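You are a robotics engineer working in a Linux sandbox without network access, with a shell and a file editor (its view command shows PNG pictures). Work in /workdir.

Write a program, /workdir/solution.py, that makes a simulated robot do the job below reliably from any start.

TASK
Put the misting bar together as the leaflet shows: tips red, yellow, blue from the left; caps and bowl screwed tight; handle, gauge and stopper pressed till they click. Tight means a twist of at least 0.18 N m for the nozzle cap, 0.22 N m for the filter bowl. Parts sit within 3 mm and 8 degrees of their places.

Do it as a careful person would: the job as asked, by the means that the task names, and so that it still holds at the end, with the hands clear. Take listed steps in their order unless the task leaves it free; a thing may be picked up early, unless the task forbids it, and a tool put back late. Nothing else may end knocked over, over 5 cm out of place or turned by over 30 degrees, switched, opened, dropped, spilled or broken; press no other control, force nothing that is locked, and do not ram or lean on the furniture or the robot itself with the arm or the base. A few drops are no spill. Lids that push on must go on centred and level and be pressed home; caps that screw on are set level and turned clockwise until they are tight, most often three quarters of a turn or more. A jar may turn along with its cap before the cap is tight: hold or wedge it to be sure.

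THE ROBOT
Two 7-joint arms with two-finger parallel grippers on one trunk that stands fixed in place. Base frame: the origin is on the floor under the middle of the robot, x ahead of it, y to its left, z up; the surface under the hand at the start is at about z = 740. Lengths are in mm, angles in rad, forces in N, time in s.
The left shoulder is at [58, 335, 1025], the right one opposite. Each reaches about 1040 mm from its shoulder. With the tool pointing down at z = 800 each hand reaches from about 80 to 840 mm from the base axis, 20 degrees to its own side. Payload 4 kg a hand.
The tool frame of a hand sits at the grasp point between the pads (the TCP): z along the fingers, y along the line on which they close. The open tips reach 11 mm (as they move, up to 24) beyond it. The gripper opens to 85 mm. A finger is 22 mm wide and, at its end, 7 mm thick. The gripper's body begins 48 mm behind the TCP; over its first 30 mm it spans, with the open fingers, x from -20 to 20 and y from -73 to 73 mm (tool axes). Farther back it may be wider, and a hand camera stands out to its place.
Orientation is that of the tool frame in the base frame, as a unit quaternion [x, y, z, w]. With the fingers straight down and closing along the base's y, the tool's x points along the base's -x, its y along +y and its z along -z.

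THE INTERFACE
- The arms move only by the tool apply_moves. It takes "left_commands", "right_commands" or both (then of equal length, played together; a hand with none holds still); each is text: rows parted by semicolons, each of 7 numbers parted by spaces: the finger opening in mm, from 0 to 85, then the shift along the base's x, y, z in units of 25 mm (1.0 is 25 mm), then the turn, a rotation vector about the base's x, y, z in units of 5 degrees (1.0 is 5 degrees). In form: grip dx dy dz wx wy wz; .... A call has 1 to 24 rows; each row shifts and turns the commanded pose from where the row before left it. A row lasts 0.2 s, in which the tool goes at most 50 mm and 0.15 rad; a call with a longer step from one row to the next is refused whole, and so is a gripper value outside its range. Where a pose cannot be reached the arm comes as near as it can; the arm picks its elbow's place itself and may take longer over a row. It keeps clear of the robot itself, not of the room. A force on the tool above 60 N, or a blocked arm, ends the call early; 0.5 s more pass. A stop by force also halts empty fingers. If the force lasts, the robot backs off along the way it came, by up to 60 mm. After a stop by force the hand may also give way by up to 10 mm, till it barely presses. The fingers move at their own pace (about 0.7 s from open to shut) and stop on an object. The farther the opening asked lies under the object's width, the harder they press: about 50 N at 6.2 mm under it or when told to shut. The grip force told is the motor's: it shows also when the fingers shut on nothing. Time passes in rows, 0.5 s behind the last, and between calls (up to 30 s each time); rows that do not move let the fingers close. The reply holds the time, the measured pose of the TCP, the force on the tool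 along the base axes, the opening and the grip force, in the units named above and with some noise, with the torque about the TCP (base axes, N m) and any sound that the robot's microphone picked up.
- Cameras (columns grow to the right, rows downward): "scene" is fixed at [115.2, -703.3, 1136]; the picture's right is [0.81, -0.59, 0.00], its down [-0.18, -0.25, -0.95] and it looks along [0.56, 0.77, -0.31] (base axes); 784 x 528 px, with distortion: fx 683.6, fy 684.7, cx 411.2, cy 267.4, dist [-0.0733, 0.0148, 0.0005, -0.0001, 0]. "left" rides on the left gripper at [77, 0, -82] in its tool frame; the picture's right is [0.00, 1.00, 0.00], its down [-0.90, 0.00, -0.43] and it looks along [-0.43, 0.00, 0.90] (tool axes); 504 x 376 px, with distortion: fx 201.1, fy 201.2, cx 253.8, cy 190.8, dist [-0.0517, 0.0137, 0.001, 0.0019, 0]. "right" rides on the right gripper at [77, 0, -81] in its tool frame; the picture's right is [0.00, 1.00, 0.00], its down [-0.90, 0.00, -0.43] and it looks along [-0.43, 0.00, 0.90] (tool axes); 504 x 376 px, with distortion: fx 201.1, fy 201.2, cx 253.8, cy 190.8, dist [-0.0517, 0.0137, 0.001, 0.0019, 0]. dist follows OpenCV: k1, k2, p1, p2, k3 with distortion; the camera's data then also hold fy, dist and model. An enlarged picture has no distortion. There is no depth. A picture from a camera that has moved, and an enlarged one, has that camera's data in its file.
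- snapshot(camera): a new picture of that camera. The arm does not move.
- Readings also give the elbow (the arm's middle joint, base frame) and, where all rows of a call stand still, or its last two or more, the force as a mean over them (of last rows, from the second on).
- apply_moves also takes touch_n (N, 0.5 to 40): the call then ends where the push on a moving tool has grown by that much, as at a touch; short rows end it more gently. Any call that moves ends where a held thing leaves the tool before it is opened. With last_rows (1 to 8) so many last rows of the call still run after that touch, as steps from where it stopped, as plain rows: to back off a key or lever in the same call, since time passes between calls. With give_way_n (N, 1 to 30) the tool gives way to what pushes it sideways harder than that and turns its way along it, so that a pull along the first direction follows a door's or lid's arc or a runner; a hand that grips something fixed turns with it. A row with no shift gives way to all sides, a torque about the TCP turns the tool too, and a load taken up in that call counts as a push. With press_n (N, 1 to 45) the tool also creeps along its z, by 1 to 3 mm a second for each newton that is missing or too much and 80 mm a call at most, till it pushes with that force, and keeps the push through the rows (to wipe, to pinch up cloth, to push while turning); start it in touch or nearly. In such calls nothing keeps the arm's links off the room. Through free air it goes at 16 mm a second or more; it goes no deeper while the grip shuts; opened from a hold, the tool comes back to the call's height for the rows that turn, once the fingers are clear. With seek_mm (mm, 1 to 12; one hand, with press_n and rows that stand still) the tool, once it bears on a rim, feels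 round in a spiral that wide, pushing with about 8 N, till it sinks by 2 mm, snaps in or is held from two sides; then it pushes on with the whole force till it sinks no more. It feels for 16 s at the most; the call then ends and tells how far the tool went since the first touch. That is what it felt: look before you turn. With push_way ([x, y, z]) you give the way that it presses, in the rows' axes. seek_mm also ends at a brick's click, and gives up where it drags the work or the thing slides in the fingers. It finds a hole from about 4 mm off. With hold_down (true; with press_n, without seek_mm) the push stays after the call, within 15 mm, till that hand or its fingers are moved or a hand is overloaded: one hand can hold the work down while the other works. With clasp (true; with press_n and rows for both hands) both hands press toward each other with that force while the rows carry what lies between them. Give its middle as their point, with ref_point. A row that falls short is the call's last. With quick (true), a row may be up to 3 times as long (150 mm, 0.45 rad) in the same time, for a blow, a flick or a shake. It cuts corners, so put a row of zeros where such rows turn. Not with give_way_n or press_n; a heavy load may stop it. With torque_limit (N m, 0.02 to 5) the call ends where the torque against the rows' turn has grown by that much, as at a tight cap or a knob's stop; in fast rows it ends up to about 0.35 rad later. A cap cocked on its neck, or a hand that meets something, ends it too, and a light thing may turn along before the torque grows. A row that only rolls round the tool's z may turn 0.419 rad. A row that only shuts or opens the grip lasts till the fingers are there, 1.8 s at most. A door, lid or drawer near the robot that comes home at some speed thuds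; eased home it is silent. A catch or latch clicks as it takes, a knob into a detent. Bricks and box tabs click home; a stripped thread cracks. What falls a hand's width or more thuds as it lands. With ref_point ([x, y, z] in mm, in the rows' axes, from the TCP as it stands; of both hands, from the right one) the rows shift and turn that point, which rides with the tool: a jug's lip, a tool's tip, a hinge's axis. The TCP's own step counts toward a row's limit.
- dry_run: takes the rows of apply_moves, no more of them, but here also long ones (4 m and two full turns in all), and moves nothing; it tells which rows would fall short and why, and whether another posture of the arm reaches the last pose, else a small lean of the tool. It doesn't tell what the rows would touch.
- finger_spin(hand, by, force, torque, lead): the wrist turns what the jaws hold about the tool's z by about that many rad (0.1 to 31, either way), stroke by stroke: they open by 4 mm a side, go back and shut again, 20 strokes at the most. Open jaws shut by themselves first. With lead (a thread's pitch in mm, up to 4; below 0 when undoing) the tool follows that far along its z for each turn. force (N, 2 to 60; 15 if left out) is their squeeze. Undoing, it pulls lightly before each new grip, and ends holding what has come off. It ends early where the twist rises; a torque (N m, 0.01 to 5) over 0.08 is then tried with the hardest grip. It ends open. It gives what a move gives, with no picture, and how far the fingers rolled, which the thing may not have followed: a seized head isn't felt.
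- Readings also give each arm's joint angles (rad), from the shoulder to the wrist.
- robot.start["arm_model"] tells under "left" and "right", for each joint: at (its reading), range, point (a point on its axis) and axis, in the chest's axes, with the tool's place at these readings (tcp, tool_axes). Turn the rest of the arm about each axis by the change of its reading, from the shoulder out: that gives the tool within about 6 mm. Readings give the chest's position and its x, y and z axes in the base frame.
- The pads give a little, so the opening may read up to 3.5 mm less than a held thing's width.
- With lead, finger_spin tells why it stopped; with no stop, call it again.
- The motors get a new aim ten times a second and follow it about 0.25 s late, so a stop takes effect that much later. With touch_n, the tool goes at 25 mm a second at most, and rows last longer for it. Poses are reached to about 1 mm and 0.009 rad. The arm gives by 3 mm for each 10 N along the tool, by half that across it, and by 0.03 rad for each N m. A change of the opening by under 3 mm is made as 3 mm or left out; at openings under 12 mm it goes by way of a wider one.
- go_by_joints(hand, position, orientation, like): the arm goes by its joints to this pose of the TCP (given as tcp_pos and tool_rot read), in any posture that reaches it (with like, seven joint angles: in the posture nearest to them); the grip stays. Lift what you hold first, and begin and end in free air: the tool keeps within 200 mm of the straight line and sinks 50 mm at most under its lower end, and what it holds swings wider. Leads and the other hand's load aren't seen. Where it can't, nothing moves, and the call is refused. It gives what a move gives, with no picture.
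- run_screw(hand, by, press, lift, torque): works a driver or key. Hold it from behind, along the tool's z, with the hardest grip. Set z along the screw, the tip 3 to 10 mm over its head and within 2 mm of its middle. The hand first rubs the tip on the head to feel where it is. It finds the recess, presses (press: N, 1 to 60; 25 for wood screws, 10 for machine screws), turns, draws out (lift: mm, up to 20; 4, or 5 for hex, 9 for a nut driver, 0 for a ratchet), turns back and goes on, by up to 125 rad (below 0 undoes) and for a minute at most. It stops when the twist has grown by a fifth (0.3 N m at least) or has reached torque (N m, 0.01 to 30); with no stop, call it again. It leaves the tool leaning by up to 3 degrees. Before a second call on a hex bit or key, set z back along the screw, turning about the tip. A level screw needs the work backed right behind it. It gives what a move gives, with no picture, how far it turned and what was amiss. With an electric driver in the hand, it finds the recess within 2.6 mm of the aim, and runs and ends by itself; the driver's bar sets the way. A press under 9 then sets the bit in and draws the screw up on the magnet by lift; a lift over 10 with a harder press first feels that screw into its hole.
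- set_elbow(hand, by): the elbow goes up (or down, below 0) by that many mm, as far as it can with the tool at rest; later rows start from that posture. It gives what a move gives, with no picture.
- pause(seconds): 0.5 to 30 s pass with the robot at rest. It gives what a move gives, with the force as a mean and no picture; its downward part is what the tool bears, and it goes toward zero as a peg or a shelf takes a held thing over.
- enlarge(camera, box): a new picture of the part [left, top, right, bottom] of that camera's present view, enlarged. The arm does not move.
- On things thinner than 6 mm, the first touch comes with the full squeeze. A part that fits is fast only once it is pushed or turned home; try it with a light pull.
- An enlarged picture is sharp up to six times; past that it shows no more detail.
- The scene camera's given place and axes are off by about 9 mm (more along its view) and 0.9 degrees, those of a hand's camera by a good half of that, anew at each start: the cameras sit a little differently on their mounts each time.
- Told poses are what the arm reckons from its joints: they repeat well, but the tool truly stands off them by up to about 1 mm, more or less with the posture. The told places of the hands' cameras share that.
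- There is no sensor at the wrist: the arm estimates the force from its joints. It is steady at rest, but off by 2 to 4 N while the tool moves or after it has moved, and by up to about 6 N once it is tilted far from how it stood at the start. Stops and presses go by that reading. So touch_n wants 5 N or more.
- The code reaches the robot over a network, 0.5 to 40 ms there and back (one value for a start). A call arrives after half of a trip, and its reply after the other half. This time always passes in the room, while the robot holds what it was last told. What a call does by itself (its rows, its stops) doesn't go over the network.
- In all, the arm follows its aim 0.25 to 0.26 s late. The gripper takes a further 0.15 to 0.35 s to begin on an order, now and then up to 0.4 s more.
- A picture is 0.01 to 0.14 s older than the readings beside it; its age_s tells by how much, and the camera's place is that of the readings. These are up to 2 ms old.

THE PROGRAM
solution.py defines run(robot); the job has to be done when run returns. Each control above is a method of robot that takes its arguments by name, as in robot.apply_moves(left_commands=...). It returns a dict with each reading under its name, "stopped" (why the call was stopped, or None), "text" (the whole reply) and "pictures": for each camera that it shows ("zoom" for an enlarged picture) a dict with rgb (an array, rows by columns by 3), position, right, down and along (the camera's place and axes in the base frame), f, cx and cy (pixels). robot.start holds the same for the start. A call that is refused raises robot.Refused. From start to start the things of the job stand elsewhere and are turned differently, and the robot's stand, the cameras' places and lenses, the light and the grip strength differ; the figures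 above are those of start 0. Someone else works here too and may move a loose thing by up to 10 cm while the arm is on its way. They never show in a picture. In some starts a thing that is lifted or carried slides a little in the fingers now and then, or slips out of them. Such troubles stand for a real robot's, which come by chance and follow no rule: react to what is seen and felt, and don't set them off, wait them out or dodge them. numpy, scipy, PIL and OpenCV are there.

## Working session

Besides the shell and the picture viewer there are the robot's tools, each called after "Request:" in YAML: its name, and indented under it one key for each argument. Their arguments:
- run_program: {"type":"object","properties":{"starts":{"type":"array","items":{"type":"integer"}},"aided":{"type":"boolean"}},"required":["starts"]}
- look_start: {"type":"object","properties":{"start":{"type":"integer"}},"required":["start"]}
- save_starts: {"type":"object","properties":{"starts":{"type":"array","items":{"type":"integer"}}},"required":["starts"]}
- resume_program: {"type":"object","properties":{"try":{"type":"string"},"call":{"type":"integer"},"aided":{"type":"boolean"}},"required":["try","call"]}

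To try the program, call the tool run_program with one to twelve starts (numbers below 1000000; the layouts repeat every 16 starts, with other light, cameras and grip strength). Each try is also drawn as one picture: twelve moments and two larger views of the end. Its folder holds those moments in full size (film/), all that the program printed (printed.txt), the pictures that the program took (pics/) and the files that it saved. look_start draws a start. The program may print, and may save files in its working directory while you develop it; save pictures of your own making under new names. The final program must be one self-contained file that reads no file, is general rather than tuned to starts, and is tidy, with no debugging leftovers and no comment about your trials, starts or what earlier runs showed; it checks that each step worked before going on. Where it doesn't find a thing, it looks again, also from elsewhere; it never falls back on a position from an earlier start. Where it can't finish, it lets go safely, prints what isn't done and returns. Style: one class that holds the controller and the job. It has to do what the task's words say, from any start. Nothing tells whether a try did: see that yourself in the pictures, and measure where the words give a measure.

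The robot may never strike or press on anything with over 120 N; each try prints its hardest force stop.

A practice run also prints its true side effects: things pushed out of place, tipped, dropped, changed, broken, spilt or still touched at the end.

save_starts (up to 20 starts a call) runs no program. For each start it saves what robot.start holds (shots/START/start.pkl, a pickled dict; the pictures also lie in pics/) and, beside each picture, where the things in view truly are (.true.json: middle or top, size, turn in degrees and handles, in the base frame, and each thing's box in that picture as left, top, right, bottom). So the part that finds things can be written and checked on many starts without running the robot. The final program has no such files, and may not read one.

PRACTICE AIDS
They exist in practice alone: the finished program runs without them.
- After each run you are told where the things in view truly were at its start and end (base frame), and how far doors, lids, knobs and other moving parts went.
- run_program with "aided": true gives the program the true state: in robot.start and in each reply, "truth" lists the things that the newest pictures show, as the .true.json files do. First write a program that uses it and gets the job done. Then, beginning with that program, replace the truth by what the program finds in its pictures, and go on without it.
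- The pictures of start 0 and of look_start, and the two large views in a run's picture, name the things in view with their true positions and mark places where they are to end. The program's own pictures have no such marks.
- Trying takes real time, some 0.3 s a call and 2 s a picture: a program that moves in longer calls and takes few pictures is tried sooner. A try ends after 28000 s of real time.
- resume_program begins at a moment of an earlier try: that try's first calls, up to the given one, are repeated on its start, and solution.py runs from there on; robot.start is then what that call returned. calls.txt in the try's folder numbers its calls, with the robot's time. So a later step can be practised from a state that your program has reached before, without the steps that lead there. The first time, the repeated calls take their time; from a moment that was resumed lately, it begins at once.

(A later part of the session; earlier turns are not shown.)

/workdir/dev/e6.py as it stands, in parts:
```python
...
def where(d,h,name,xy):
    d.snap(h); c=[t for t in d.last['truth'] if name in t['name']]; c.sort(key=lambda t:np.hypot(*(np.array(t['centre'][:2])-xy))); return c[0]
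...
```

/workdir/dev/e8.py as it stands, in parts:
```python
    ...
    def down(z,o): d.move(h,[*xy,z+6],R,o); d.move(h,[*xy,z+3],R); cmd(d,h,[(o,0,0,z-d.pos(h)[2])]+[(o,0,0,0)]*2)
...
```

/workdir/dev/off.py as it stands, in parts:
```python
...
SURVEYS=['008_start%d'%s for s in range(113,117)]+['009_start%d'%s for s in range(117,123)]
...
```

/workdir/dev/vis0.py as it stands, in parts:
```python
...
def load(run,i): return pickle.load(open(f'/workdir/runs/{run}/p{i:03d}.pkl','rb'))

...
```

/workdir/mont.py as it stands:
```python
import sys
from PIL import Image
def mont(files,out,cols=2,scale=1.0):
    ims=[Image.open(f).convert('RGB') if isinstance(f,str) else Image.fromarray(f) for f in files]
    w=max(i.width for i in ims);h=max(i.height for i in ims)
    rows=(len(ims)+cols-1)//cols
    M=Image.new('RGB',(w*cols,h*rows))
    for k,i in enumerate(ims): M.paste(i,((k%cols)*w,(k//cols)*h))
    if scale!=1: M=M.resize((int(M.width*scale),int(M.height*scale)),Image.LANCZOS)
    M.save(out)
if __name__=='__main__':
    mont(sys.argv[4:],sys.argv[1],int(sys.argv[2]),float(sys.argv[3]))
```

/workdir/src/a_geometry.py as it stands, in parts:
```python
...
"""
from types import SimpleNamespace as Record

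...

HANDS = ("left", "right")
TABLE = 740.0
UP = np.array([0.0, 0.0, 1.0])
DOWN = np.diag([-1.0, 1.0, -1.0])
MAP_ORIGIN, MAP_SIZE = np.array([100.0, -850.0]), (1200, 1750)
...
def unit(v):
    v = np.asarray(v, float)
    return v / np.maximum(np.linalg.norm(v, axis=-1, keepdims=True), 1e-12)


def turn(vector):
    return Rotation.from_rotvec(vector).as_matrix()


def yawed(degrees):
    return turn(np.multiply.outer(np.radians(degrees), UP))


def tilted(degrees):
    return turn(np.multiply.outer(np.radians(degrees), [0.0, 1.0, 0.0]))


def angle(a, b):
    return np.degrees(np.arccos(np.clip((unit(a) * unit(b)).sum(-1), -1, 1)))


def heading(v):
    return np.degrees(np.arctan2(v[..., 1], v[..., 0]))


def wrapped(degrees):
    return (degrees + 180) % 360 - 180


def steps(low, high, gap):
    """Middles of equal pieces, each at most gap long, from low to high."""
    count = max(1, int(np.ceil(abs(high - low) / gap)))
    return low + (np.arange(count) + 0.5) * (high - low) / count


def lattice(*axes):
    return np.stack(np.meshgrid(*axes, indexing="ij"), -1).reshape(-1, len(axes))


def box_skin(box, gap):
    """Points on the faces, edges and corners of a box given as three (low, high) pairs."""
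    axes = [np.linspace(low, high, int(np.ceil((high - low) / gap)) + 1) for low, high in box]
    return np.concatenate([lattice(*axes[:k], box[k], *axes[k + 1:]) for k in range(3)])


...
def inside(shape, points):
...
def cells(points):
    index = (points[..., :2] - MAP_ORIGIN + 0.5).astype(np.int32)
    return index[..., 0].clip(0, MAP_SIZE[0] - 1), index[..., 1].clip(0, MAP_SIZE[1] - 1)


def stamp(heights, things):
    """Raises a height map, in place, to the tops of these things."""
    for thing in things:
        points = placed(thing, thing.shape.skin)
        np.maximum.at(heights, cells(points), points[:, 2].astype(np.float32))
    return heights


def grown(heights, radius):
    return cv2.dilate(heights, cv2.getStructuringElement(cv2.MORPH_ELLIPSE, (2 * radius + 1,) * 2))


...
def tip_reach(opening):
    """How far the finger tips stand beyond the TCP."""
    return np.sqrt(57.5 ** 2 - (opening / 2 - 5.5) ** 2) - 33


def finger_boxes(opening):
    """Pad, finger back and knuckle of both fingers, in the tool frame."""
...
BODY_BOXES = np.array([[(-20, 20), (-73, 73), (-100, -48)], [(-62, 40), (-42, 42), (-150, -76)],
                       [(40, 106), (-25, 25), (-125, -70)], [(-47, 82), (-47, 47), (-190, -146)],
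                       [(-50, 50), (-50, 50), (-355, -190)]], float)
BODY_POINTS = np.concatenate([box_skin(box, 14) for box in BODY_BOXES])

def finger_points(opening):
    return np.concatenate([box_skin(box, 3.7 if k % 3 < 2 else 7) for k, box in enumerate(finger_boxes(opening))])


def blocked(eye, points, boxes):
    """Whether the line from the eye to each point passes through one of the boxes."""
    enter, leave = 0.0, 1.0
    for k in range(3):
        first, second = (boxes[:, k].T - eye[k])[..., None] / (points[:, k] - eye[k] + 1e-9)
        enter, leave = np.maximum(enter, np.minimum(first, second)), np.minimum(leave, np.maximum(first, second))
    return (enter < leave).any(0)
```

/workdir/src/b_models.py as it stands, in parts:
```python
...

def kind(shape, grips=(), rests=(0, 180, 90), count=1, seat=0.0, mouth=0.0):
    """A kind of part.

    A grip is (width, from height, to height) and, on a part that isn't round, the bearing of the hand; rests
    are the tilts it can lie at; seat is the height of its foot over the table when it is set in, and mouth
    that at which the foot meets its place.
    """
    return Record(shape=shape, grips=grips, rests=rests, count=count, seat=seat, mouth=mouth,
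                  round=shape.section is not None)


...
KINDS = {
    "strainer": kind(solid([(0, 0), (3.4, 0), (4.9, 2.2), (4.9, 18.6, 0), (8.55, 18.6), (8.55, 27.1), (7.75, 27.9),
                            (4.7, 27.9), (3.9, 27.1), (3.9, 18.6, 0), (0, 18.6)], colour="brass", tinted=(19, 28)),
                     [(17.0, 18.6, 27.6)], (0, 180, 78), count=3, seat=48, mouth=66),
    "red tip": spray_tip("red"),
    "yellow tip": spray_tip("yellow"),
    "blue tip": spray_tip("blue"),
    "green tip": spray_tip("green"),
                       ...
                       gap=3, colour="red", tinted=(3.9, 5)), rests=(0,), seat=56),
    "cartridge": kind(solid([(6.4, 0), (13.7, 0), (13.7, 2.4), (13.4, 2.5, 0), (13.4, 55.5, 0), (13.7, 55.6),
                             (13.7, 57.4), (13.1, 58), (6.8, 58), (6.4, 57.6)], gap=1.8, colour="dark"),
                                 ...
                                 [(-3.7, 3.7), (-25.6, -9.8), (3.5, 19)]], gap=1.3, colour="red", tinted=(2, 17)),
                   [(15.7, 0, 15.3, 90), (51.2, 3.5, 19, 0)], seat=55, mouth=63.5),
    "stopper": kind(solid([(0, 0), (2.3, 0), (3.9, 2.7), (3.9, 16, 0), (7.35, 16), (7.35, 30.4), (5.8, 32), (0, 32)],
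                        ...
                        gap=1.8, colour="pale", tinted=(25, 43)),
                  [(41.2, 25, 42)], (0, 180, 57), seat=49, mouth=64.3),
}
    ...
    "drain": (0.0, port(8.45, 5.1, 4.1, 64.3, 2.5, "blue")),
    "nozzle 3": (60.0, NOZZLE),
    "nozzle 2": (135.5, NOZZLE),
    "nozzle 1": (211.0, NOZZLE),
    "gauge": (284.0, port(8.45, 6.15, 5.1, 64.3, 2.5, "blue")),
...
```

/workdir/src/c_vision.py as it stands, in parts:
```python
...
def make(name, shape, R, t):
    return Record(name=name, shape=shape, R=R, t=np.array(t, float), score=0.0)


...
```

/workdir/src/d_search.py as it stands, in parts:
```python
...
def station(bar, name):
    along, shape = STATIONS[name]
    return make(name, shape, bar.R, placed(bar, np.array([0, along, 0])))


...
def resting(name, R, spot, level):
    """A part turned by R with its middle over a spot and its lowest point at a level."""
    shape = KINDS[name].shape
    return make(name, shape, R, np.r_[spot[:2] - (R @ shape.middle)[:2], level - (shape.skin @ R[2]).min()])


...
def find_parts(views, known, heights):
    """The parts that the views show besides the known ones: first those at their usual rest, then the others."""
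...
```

```bash
cd /workdir; python3 - <<'E'
a=open('src/a_geometry.py').read()
a=a.replace('from types import SimpleNamespace as Record','from functools import lru_cache\nfrom types import SimpleNamespace as Record')
a=a.replace('HANDS = ("left", "right")\n','HANDS = ("left", "right")\nSIDES = {"left": 1, "right": -1}\n')
a=a.replace('''def steps(low''','''def twist(R):
    return Rotation.from_matrix(R).as_rotvec()


def pose(R, t):
    return Record(R=R, t=np.array(t, float))


def compose(a, b):
    return pose(a.R @ b.R, (a.R @ b.t[..., None])[..., 0] + a.t)


def inverse(a):
    return pose(a.R.T, -a.t @ a.R)


def shifted(a, shift):
    return Record(**{**vars(a), "t": a.t + shift})


def steps(low''')
open('src/a_geometry.py','w').write(a)
b=open('src/b_models.py').read()
b=b.replace('count=1, seat=0.0, mouth=0.0):','count=1, seat=0.0, mouth=0.0, symmetry=15):')
b=b.replace('''    that at which the foot meets its place.
''','''    that at which the foot meets its place; it fits there alike at turns that lie its symmetry apart.
''')
b=b.replace('''seat=seat, mouth=mouth,
''','''seat=seat, mouth=mouth, symmetry=symmetry,
''')
b=b.replace('seat=55, mouth=63.5)','seat=55, mouth=63.5, symmetry=180)').replace('(0, 180, 57), seat=49, mouth=64.3)','(0, 180, 57), seat=49, mouth=64.3, symmetry=360)')
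open('src/b_models.py','w').write(b)
E
cat > src/e_planning.py <<'E'
# ---------------------------------------------------------------- planning

BEARINGS = np.arange(0, 360, 15)
CAMERA = np.array([77.0, 0.0, -81.0])
OPEN_BY, SQUEEZE = 9.0, 4.0


def posture(hand, tool):
    """The arm's reach to the wrist, the wrist's bend and the hand's roll (0 to 360), with the elbow up and out."""
    way = tool.t - 309.5 * tool.R[..., 2] - [58, 335 * SIDES[hand], 1025]
    reach = np.linalg.norm(way, axis=-1, keepdims=True)
    along = np.minimum((421 ** 2 - 314 ** 2 + reach ** 2) / (2 * reach), 420)
    up = unit(UP - way * way[..., 2:] / reach ** 2)
    out = 0.87 * up + 0.5 * SIDES[hand] * np.cross(up, way / reach)
    back = (unit((along / reach - 1) * way + np.sqrt(421 ** 2 - along ** 2) * out)[..., None] * tool.R).sum(-2)
    return reach[..., 0], angle(back, -UP), -SIDES[hand] * heading(back) % 360


def strain(hand, tool):
    """A cost that grows toward the limits of the arm and is infinite past them."""
    reach, bend, roll = posture(hand, tool)
    across = -SIDES[hand] * (tool.t - 309.5 * tool.R[..., 2])[..., 1]
    slant = angle(tool.R[..., 2], -UP)
    excess = np.stack([(reach - 670) / 60, (360 - reach) / 70, (bend - 92) / 24, (35 - bend) / 36,
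                       (np.abs(roll - 180) - 130) / 42, (across - 50) / 400, (slant - 60) / 45]).clip(0)
    return np.where(excess.max(0) > 1, np.inf, 3 * (excess ** 2).sum(0) + (slant / 60) ** 2)


def margins(heights):
    """A height map grown by 1, 3, 6, 10 and 22 mm."""
    maps = [grown(heights, 1)]
    for radius in (2, 3, 4):
        maps.append(grown(maps[-1], radius))
    return maps + [cv2.dilate(maps[-1], np.ones((25, 25), np.uint8))]


def headroom(R, t, points, maps):
    """For each map and pose, the least height of the points over the map."""
    world = points.astype(np.float32) @ np.swapaxes(R, 1, 2).astype(np.float32) + t[:, None].astype(np.float32)
    index = np.ravel_multi_index(cells(world), MAP_SIZE)
    return np.array([(world[..., 2] - heights.take(index)).min(1) for heights in maps])


def crowding(tool, opening, maps, worth):
    """A cost for each pose that grows as the gripper nears the mapped things; infinite where it would touch."""
    R, t = tool.R.reshape(-1, 3, 3), tool.t.reshape(-1, 3)
    cost = np.where(np.ravel(worth), 0.0, np.inf)
    fingers = finger_points(opening)
    tests = ((fingers[::23], maps[:1], [0.7], [np.inf]), (BODY_POINTS, maps[3:], [8, 18], [np.inf, 1.0]),
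             (fingers, maps[:4], [0.7, 1.2, 1.6, 1.8], [np.inf, 2.5, 1.0, 0.3]))
    for points, levels, needed, costs in tests:
        alive = np.flatnonzero(np.isfinite(cost))
        for first in range(0, len(alive), 200):
            some = alive[first:first + 200]
            cost[some] += np.where(headroom(R[some], t[some], points, levels).T < needed, costs, 0).sum(1)
    return cost.reshape(np.shape(worth))


@lru_cache(None)
def grasps(name):
    """For each grip of a part: its width, the tool's poses in the part's frame (way, bearing), and their costs."""
    model, result = KINDS[name], []
    for width, low, high, *bearing in model.grips:
        tip, line, depths = tip_reach(width), np.outer(steps(low, high, 1), UP), np.arange(-14.0, 22)
        boxes = np.concatenate([finger_boxes(width + 1.2), BODY_BOXES[:1]]) + [(-1, 1), (0, 0), (-1, 1)]
        ways = []
        for slant, flip, side in lattice(np.arange(0, 181, 15), [0, 180], [0, -4, 4, -7, 7]):
            R = yawed(sum(bearing)) @ tilted(slant) @ yawed(flip) @ DOWN
            t = line.mean(0) - np.c_[side + 0 * depths, 0 * depths, tip - depths] @ R.T
            under, skin = (line - t[:, None]) @ R, (model.shape.few - t[:, None]) @ R
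            overlap = ((np.abs(under[..., 0]) < 10.2) & (under[..., 2] < tip - 0.8)).sum(1)
            free = ~inside(Record(boxes=boxes, section=None), skin).any(1)
            past = tip - under[..., 2].min(1)
            costs = 2 * (1 - np.minimum(overlap / min(len(line), 16), 1)) + 0.06 * abs(side) + 0.3 * (past < 5)
            good = np.flatnonzero(free & (overlap >= 6) & (past > 3))
            if len(good):
                best = good[costs[good].argmin()]
                ways += [(R, t[k], costs[k]) for k in {good[0], (good[0] + best) // 2, best}]
        R, t, costs = (np.array(column)[:, None] for column in zip(*ways))
        allowed = np.where(model.round | (BEARINGS % 180 == 0), len(result), np.inf)
        result.append((width, compose(pose(yawed(BEARINGS), np.zeros(3)), pose(R, t)), costs + allowed))
    return result


def poor_sight(tool):
    """A cost where the camera would see what the hand holds from too low."""
    return 3 * (np.maximum(angle(tool.R @ CAMERA, UP) - 50, 0) / 30) ** 2


def pose_costs(tool, opening, maps, extra):
    """For each hand, the cost of each of these poses of the tool."""
    strains = {hand: strain(hand, tool) + extra for hand in HANDS}
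    near = crowding(tool, opening, maps, np.isfinite(np.minimum(*strains.values())))
    return {hand: cost + near for hand, cost in strains.items()}


def transfers(part, targets, symmetry, maps):
    """Ways to take a part to one of the targets, cheapest first."""
    ways = []
    turns = np.where((BEARINGS[:, None] - BEARINGS) % symmetry == 0, 0, np.inf)
    for width, holds, costs in grasps(part.name):
        take = compose(part, holds)
        askew = np.abs(take.R[..., 2, 1])
        taking = pose_costs(take, width + OPEN_BY, maps, np.where(askew > 0.45, np.inf, costs + 3 * askew))
        usable = np.isfinite(np.minimum(*taking.values())).any(1, keepdims=True)
        for target in targets:
            put = compose(target, holds)
            sound = usable & (np.abs(put.R[..., 2, 1]) < 0.1)
            putting = pose_costs(put, width + OPEN_BY, maps, np.where(sound, poor_sight(put) + target.cost, np.inf))
            for hand in HANDS:
                roll = np.abs(posture(hand, take)[2][:, :, None] - posture(hand, put)[2][:, None]) / 300
                total = taking[hand][:, :, None] + putting[hand][:, None] + turns + roll
                ends, total = total.argmin(2), total.min(2)
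                for way, start in zip(*np.unravel_index(np.argsort(total, None)[:150], total.shape)):
                    if np.isfinite(total[way, start]):
                        ways.append(Record(cost=total[way, start], hand=hand, width=width, target=target,
                                           take=pose(take.R[way, start], take.t[way, start]),
                                           put=pose(put.R[way, ends[way, start]], put.t[way, ends[way, start]])))
    return sorted(ways, key=lambda way: way.cost)


def between(a, b, count):
    """Poses in equal steps from a, which is left out, to b."""
    share = np.arange(1, count + 1)[:, None] / count
    return pose(turn(share * twist(b.R @ a.R.T)) @ a.R, a.t + share * (b.t - a.t))


def swing_and_yaw(R):
    swing = unit(np.cross(-UP, R[:, 2])) * np.radians(angle(-UP, R[:, 2]))
    return swing, heading(turn(-swing) @ -R[:, 0])


def route(hand, start, goal, roll, points, heights, other_way=False):
    """Poses from start to goal: up, across with the points clear of the map, and down.

    The hand turns the way that keeps its roll within range, or else the other way round.
    """
    (swing, yaw), (last_swing, last_yaw) = swing_and_yaw(start.R), swing_and_yaw(goal.R)

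    def crossing(spin, level, count):
        share = np.linspace(0, 1, count + 1)
        ends = np.maximum([start.t, goal.t], [-np.inf, -np.inf, level])
        return pose(turn(swing + np.outer(share, last_swing - swing)) @ yawed(yaw + share * spin) @ DOWN,
                    ends[0] + np.outer(share, ends[1] - ends[0]))

    spin = wrapped(last_yaw - yaw)
    rolls = np.unwrap(np.r_[roll, posture(hand, crossing(spin, 900, 24))[2]], period=360)
    spin += 360 * SIDES[hand] * np.floor(rolls[-1] / 360)
    if other_way:
        spin -= 360 * np.sign(spin)
    for level in (0, 840, 870, 900, 940, 980, 1030, 1080, 1130):
        path = crossing(spin, level, 60)
        if headroom(path.R, path.t, points, [heights]).min() > 14:
            break
    path = crossing(spin, level, int(abs(spin) / 60 + np.linalg.norm(last_swing - swing) + 1))
    return [pose(R, t) for R, t in zip(path.R, path.t)] + [goal]


def row(opening, a, b):
    """The row of a move that takes the tool from pose a to pose b."""
    numbers = np.r_[opening, (b.t - a.t) / 25, np.degrees(twist(b.R @ a.R.T)) / 5]
    return " ".join(f"{number:.4f}" for number in numbers)


def short_steps(start, path, stride):
    """The path cut into steps that a row can take."""
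    poses = [start]
    for goal in path:
        spin = twist(goal.R @ poses[-1].R.T)
        length = np.linalg.norm(goal.t - poses[-1].t)
        fine = between(poses[-1], goal, int(np.ceil(max(length / stride, np.linalg.norm(spin) / 0.145, 0.1))))
        if length > 0.05 or np.linalg.norm(spin) > 0.001:
            poses += [pose(R, t) for R, t in zip(fine.R, fine.t)]
    return poses


def vantages(point, distance):
    """Poses of the tool from which its camera sees a point well clear of the fingers."""
    swings = [np.zeros(3)] + [np.radians(slant) * yawed(way)[:, 0]
                              for slant in (18, 36, 54) for way in range(0, 360, 30)]
    R = (turn(swings)[:, None] @ yawed(BEARINGS[::2]) @ DOWN).reshape(-1, 3, 3)
    rays = np.array([CAMERA + reach * unit([-0.36, 0, 1]) for reach in (distance, 1.4 * distance)])
    return pose(np.concatenate([R, R]), np.concatenate([point - R @ ray for ray in rays]))


def free_spot(heights):
    """A place on the open table that both hands reach well."""
    room = cv2.distanceTransform((heights < TABLE + 1).astype(np.uint8), cv2.DIST_L2, 3)
    spots = np.c_[lattice(np.arange(400.0, 640, 10), np.arange(-300.0, 301, 10)), np.full(24 * 61, TABLE)]
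    return spots[(np.minimum(room[cells(spots)], 85) - np.linalg.norm(spots[:, :2] - [500, 0], axis=1) / 7).argmax()]


def seat_of(bar, name, place):
    seat = make(name, KINDS[name].shape, bar.R, station(bar, place).t + KINDS[name].seat * UP)
    seat.cost = 0.0
    return seat


def lay_bys(name, heights):
    """Poses in which a part can be put down on the open table, for a better hold afterwards."""
    spot, rests = free_spot(heights), KINDS[name].rests
    options = [(0, yaw, 0.0) for yaw in (0, 90)]
    options += [(tilt, yaw, 1.5 + abs(yaw - 180) / 90) for tilt in rests if 45 < tilt < 135
                for yaw in (180, 135, 225, 90, 270)]
    return [Record(**vars(resting(name, yawed(yaw) @ tilted(tilt), spot, TABLE + 0.5)), cost=cost)
            for tilt, yaw, cost in options]


STEPS = ([("strainer", f"nozzle {k}") for k in (1, 2, 3)]
         + [("red tip", "nozzle 1"), ("yellow tip", "nozzle 2"), ("blue tip", "nozzle 3")]
         + [("cap", f"nozzle {k}") for k in (1, 2, 3)]
         + [("ring", "filter"), ("cartridge", "filter"), ("bowl", "filter")]
         + [("handle", "valve"), ("gauge", "gauge"), ("stopper", "drain")])


E
cat > t22.py <<'E'
exec(open('dev/off.py').read())
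import os
for n in KINDS:
    t0=time.time(); g=grasps(n); print(n,[h.t.shape for w,h,c in g],'%.1f'%(time.time()-t0),end='; ')
print()
P=pickle.load(open('v/parts.pkl','rb')) if os.path.exists('v/parts.pkl') else {}
for run in SURVEYS:
    bar,vs,T,th,H=world(run)
    if run not in P: P[run]=[(p.name,p.R,p.t) for p in find_parts([v for v in vs if v.f>300],[],H)]; pickle.dump(P,open('v/parts.pkl','wb'))
    loose=[make(n,KINDS[n].shape,R,t) for n,R,t in P[run]]; fitted=[]; out=[]; t0=time.time()
    for n,pl in STEPS:
        p=[q for q in loose if q.name==n][0]; loose=[q for q in loose if q is not p]; seat=seat_of(bar,n,pl)
        if n!='ring':
            HH=stamp(H.copy(),loose+fitted); maps=margins(HH); W=transfers(p,[seat],KINDS[n].symmetry,maps); tag=''
            if not W or W[0].cost>9: tag='STAGE(%s)'%('%.0f'%W[0].cost if W else '-'); W=transfers(p,lay_bys(n,HH),KINDS[n].symmetry,maps)
            out.append('%s%s %s %.1f %.0f/%.0f'%(tag,n[:4],W[0].hand[0],W[0].cost,angle(W[0].take.R[:,2],-UP),angle(W[0].put.R[:,2],-UP)) if W else '!!'+n)
        fitted.append(seat)
    print(run[-3:],'%.0fs'%(time.time()-t0),', '.join(out))
E
python3 t22.py
```

```text
strainer [(372, 24, 3)] 0.6; red tip [(108, 24, 3)] 0.6; yellow tip [(108, 24, 3)] 0.6; blue tip [(108, 24, 3)] 0.6; green tip [(108, 24, 3)] 0.6; cap [(386, 24, 3)] 0.6; ring [] 0.0; cartridge [(382, 24, 3)] 0.6; bowl [(296, 24, 3)] 0.6; handle [(384, 24, 3), (384, 24, 3)] 1.2; stopper [(384, 24, 3)] 0.6; gauge [(380, 24, 3)] 0.6; 
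113 4s stra l 1.9 30/30, stra r 1.2 15/15, stra r 2.1 29/30, !!red tip, yell r 2.3 15/15, blue r 0.8 15/15, cap r 1.6 45/45, cap r 0.0 0/0, cap r 0.0 0/0, cart l 0.0 0/0, bowl l 3.4 22/75, hand l 1.3 0/0, gaug l 0.6 15/15, !!stopper
114 6s stra r 0.5 1/0, stra r 0.4 0/0, stra r 1.2 14/15, !!red tip, yell r 1.0 15/15, blue r 0.3 0/0, cap r 0.1 15/15, cap r 0.0 0/0, cap r 0.0 0/0, cart l 0.0 0/0, bowl l 2.4 16/75, STAGE(-)hand r 1.7 14/15, gaug r 0.3 0/0, stop r 8.1 15/75
115 5s stra r 0.5 0/0, stra r 0.4 1/0, stra r 1.8 14/15, !!red tip, yell r 1.0 14/15, blue r 0.7 15/15, cap r 0.6 30/30, cap r 0.0 0/0, cap r 0.0 0/0, cart l 0.0 0/0, bowl l 2.4 17/75, hand l 1.5 0/0, gaug l 2.8 15/15, STAGE(-)stop l 3.6 0/0
116 6s stra l 1.0 1/0, stra r 0.5 0/0, stra l 4.0 6/30, red  r 0.6 0/0, yell r 0.7 15/15, blue r 0.3 0/0, cap r 0.1 15/15, cap r 0.0 0/0, cap r 0.2 15/15, cart l 0.0 0/0, bowl l 5.2 15/90, hand l 1.2 1/0, gaug l 0.2 1/0, stop r 3.9 30/60
117 5s stra r 0.5 1/0, stra r 2.0 29/30, stra r 0.5 1/0, red  r 2.1 0/0, yell r 2.0 0/0, blue r 1.4 30/30, cap r 0.0 0/0, cap r 0.1 15/15, cap r 0.0 0/0, cart l 0.0 0/0, bowl r 3.3 31/60, hand l 1.3 1/0, gaug l 0.6 15/15, STAGE(-)stop r 6.5 30/30
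118 5s stra r 0.5 1/0, stra r 0.7 1/0, stra r 2.0 29/30, red  r 0.8 15/15, yell r 4.5 0/0, blue r 0.8 15/15, cap r 0.0 0/0, cap r 0.0 0/0, cap r 0.0 0/0, cart l 0.0 0/0, bowl l 2.2 35/60, hand l 1.1 0/0, gaug l 0.5 0/0, stop l 4.7 30/60
119 5s stra r 0.5 0/0, stra r 1.3 15/15, stra r 0.9 0/0, red  r 0.6 0/0, yell r 1.7 15/15, blue r 0.3 0/0, cap r 0.0 0/0, cap r 0.0 0/0, cap r 0.2 15/15, cart l 0.1 15/15, bowl r 1.5 31/60, hand l 1.2 0/0, gaug r 1.5 29/30, STAGE(-)stop r 2.8 15/15
120 5s stra r 0.5 0/0, stra r 0.5 1/0, stra r 1.2 15/15, red  r 0.3 0/0, yell r 3.5 18/30, !!blue tip, cap r 0.0 0/0, cap r 0.0 0/0, cap r 0.2 0/0, cart l 0.2 15/15, bowl l 1.9 31/60, hand l 1.5 1/0, gaug l 0.0 1/0, stop r 4.6 30/60
121 4s stra l 0.5 1/0, stra l 1.2 15/15, stra l 1.9 29/30, red  r 5.6 15/15, yell l 2.2 30/30, blue r 0.7 15/15, cap r 0.2 15/15, cap r 0.1 15/15, cap l 5.4 30/30, cart l 0.0 0/0, bowl l 1.9 32/60, hand l 4.5 30/30, gaug l 1.9 45/45, stop r 3.9 30/60
122 5s stra l 1.2 14/15, stra l 0.5 1/0, stra r 6.0 45/45, red  l 2.0 15/15, yell l 2.3 0/0, blue r 0.7 15/15, cap l 0.1 14/15, cap l 0.1 15/15, cap r 0.1 14/15, cart l 0.1 15/15, bowl l 2.4 16/75, hand l 1.3 0/0, gaug l 0.6 0/0, STAGE(12)stop l 2.7 15/15
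```

```bash
cd /workdir; python3 - <<'E'
e=open('src/e_planning.py').read()
old=e[e.index('def crowding'):e.index('def poor_sight')]
new='''def crowding(tool, openings, maps, worth):
    """A cost for each pose that grows as the gripper nears the mapped things; infinite where it would touch."""
    R, t = tool.R.reshape(-1, 3, 3), tool.t.reshape(-1, 3)
    cost = np.where(np.ravel(worth), 0.0, np.inf)
    fingers = finger_points(*openings)
    tests = ((fingers[::23], maps[:1], [0.3], [np.inf]), (BODY_POINTS, maps[3:], [6, 18], [np.inf, 1.0]),
             (fingers, maps[:4], [0.3, 0.6, 0.9, 1.4], [np.inf, 2.5, 1.0, 0.3]))
    for points, levels, needed, costs in tests:
        alive = np.flatnonzero(np.isfinite(cost))
        for first in range(0, len(alive), 200):
            some = alive[first:first + 200]
            cost[some] += np.where(headroom(R[some], t[some], points, levels).T < needed, costs, 0).sum(1)
    return cost.reshape(np.shape(worth))


def pad_places(shape, width, R, line):
    """Places of the tool, turned by R, at which its pads cover the line and nothing else of it meets the shape."""
    tip, depths, places = tip_reach(width), np.arange(-14.0, 22, 0.8), []
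    gripper = Record(boxes=np.concatenate([finger_boxes(width + 1.2), BODY_BOXES[:1]]) + [(-1, 1), (0, 0), (-1, 1)],
                     section=None)
    for side in (0, -3.5, 3.5, -6.5, 6.5, -9, 9):
        t = line.mean(0) - np.c_[side + 0 * depths, 0 * depths, tip - depths] @ R.T
        under = (line - t[:, None]) @ R
        covered = (np.abs(under[..., 0]) < 10.2) & (under[..., 2] < tip - 0.8)
        overlap, past = covered.sum(1), tip - np.where(covered, under[..., 2], tip).min(1)
        costs = 2.5 * (1 - np.minimum(overlap / min(len(line), 16), 1)) + 0.06 * abs(side) + 0.3 * (past < 4.5)
        good = np.flatnonzero((overlap >= 6) & (past > 2.6))
        good = good[~inside(gripper, (shape.few[:400] - t[good, None]) @ R).any(1)]
        if len(good):
            best = good[costs[good].argmin()]
            places += [(R, t[k], costs[k]) for k in {good[0], good[(good < best).sum() // 2], best}]
    return places


@lru_cache(None)
def grasps(name):
    """For each grip of a part: its width, the tool's poses in the part's frame (way, bearing), and their costs."""
    model, flips = KINDS[name], yawed([0, 180]) @ DOWN
    shape, grips = model.shape, []
    for width, low, high, *bearing in model.grips:
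        turns = (yawed(sum(bearing)) @ tilted(np.arange(0, 181, 15))[:, None] @ flips).reshape(-1, 3, 3)
        grips.append((width, turns, np.outer(steps(low, high, 1), UP), len(grips)))
    if model.round and shape.bounds[2, 1] < 60:
        by_its_ends = shape.middle + np.outer(np.linspace(-1, 1, 6), [0, 1, 0])
        grips.append((shape.bounds[2, 1], turn([np.pi / 2, 0, 0]) @ flips, by_its_ends, 2.5))
    result = []
    for width, turns, line, cost in grips:
        ways = [place for R in turns for place in pad_places(shape, width, R, line)]
        R, t, costs = (np.array(column)[:, None] for column in zip(*ways))
        allowed = np.where(model.round | (BEARINGS % 180 == 0), cost, np.inf)
        result.append((width, compose(pose(yawed(BEARINGS), np.zeros(3)), pose(R, t)), costs + allowed))
    return result


'''
e=e.replace(old,new)
e=e.replace('def pose_costs(tool, opening, maps','def pose_costs(tool, openings, maps').replace('near = crowding(tool, opening,','near = crowding(tool, openings,')
e=e.replace('pose_costs(take, width + OPEN_BY, maps,','pose_costs(take, [width + OPEN_BY], maps,')
e=e.replace('''            putting = pose_costs(put, width + OPEN_BY, maps, np.where(sound, poor_sight(put) + target.cost, np.inf))''','''            putting = pose_costs(put, [width + OPEN_BY, width], maps,
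                                 np.where(sound, poor_sight(put) + target.cost, np.inf))''')
open('src/e_planning.py','w').write(e)
a=open('src/a_geometry.py').read()
old=a[a.index('def finger_points'):a.index('def blocked')]
a=a.replace(old,'''def finger_points(opening, closed=None):
    """Points on the fingers, and on the pads as they stand when closed further."""
    points = [box_skin(box, 3.7 if k % 3 < 2 else 7) for k, box in enumerate(finger_boxes(opening))]
    return np.concatenate(points + [box_skin(box, 3.7) for box in (finger_boxes(closed)[::3] if closed else ())])


''')
open('src/a_geometry.py','w').write(a)
E
python3 t22.py
```

```text
strainer [(498, 24, 3), (42, 24, 3)] 0.3; red tip [(178, 24, 3), (42, 24, 3)] 0.3; yellow tip [(178, 24, 3), (42, 24, 3)] 0.3; blue tip [(178, 24, 3), (42, 24, 3)] 0.4; green tip [(178, 24, 3), (42, 24, 3)] 0.4; cap [(546, 24, 3), (42, 24, 3)] 0.4; ring [(42, 24, 3)] 0.0; cartridge [(528, 24, 3), (42, 24, 3)] 0.5; bowl [(420, 24, 3)] 0.4; handle [(538, 24, 3), (546, 24, 3)] 0.7; stopper [(546, 24, 3), (42, 24, 3)] 0.4; gauge [(546, 24, 3), (42, 24, 3)] 0.4; 
113 6s stra l 1.6 30/30, stra r 1.5 15/15, stra r 1.9 29/30, STAGE(10)red  r 3.1 12/12, yell r 2.2 15/15, blue r 0.7 15/15, cap r 2.1 45/45, cap r 0.3 0/0, cap r 0.3 0/0, cart l 0.0 0/0, bowl l 3.7 22/75, hand l 2.8 0/0, gaug l 0.6 15/15, STAGE(-)stop l 11.1 60/0
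114 9s stra r 0.6 1/0, stra r 0.6 0/0, stra r 1.4 14/15, STAGE(14)red  r 4.1 12/12, yell r 0.9 15/15, blue r 0.6 0/0, cap r 0.4 15/15, cap r 0.3 0/0, cap r 0.3 0/0, cart l 0.0 0/0, bowl l 2.7 16/75, STAGE(-)hand r 1.9 14/15, gaug r 0.3 0/0, STAGE(10)stop r 2.4 0/0
115 7s stra r 0.6 0/0, stra r 0.6 1/0, stra l 1.7 30/30, !!red tip, yell r 1.1 14/15, blue r 0.7 15/15, cap r 0.9 30/30, cap r 0.3 0/0, cap r 0.3 0/0, cart l 0.0 0/0, bowl l 2.7 17/75, hand l 3.3 0/0, gaug l 2.8 15/15, STAGE(-)stop l 3.6 0/0
116 8s stra l 1.1 1/0, stra r 0.6 0/0, stra l 2.4 9/45, red  r 0.8 0/0, yell r 0.7 15/15, blue r 0.6 0/0, cap r 0.4 15/15, cap r 0.3 0/0, cap r 0.5 15/15, cart l 0.0 0/0, bowl l 5.5 15/90, hand l 3.0 1/0, gaug l 0.2 1/0, stop r 4.0 15/75
117 8s stra r 0.6 1/0, stra r 1.7 29/30, stra r 0.6 1/0, red  r 1.8 0/0, yell r 2.0 0/0, blue r 1.5 30/30, cap r 0.3 0/0, cap r 0.4 15/15, cap r 0.3 0/0, cart l 0.0 0/0, bowl r 3.6 31/60, hand l 3.1 1/0, gaug l 0.6 15/15, STAGE(17)stop l 5.5 30/15
118 8s stra r 0.6 1/0, stra r 0.8 1/0, stra r 1.7 29/30, red  r 0.7 15/15, yell r 2.4 0/0, blue r 0.7 15/15, cap r 0.3 0/0, cap r 0.3 0/0, cap r 0.3 0/0, cart l 0.0 0/0, bowl l 2.5 35/60, hand l 3.0 0/0, gaug l 0.5 0/0, stop l 5.3 15/75
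119 8s stra r 0.6 0/0, stra r 1.4 15/15, stra r 1.0 0/0, red  r 0.9 0/0, yell r 1.8 15/15, blue r 0.6 0/0, cap r 0.3 0/0, cap r 0.3 0/0, cap r 0.5 15/15, cart l 0.1 15/15, bowl r 1.8 31/60, hand l 3.0 0/0, gaug r 1.5 29/30, STAGE(-)stop r 2.4 15/15
120 8s stra r 0.6 0/0, stra r 0.6 1/0, stra r 1.4 15/15, red  r 0.6 0/0, yell r 3.7 18/30, blue r 6.8 12/90, cap r 0.3 0/0, cap r 0.3 0/0, cap r 0.5 0/0, cart l 0.2 15/15, bowl l 2.2 31/60, hand r 3.2 15/15, gaug l 0.0 1/0, stop r 4.5 15/75
121 6s stra l 0.6 1/0, stra l 1.4 15/15, stra l 1.6 29/30, red  r 3.5 15/15, yell l 2.4 30/30, blue r 0.7 15/15, cap r 0.5 15/15, cap r 0.4 15/15, cap l 6.0 30/30, cart l 0.0 0/0, bowl l 2.2 32/60, hand l 5.8 30/30, gaug l 1.9 45/45, stop r 4.0 15/75
122 8s stra l 1.4 14/15, stra l 0.6 1/0, stra r 3.8 45/45, red  l 2.1 15/15, yell l 1.7 0/0, blue r 0.7 15/15, cap l 0.4 14/15, cap l 0.4 15/15, cap r 0.4 14/15, cart l 0.1 15/15, bowl l 2.7 16/75, hand l 2.3 0/0, gaug l 0.6 0/0, STAGE(-)stop l 2.4 15/15
```

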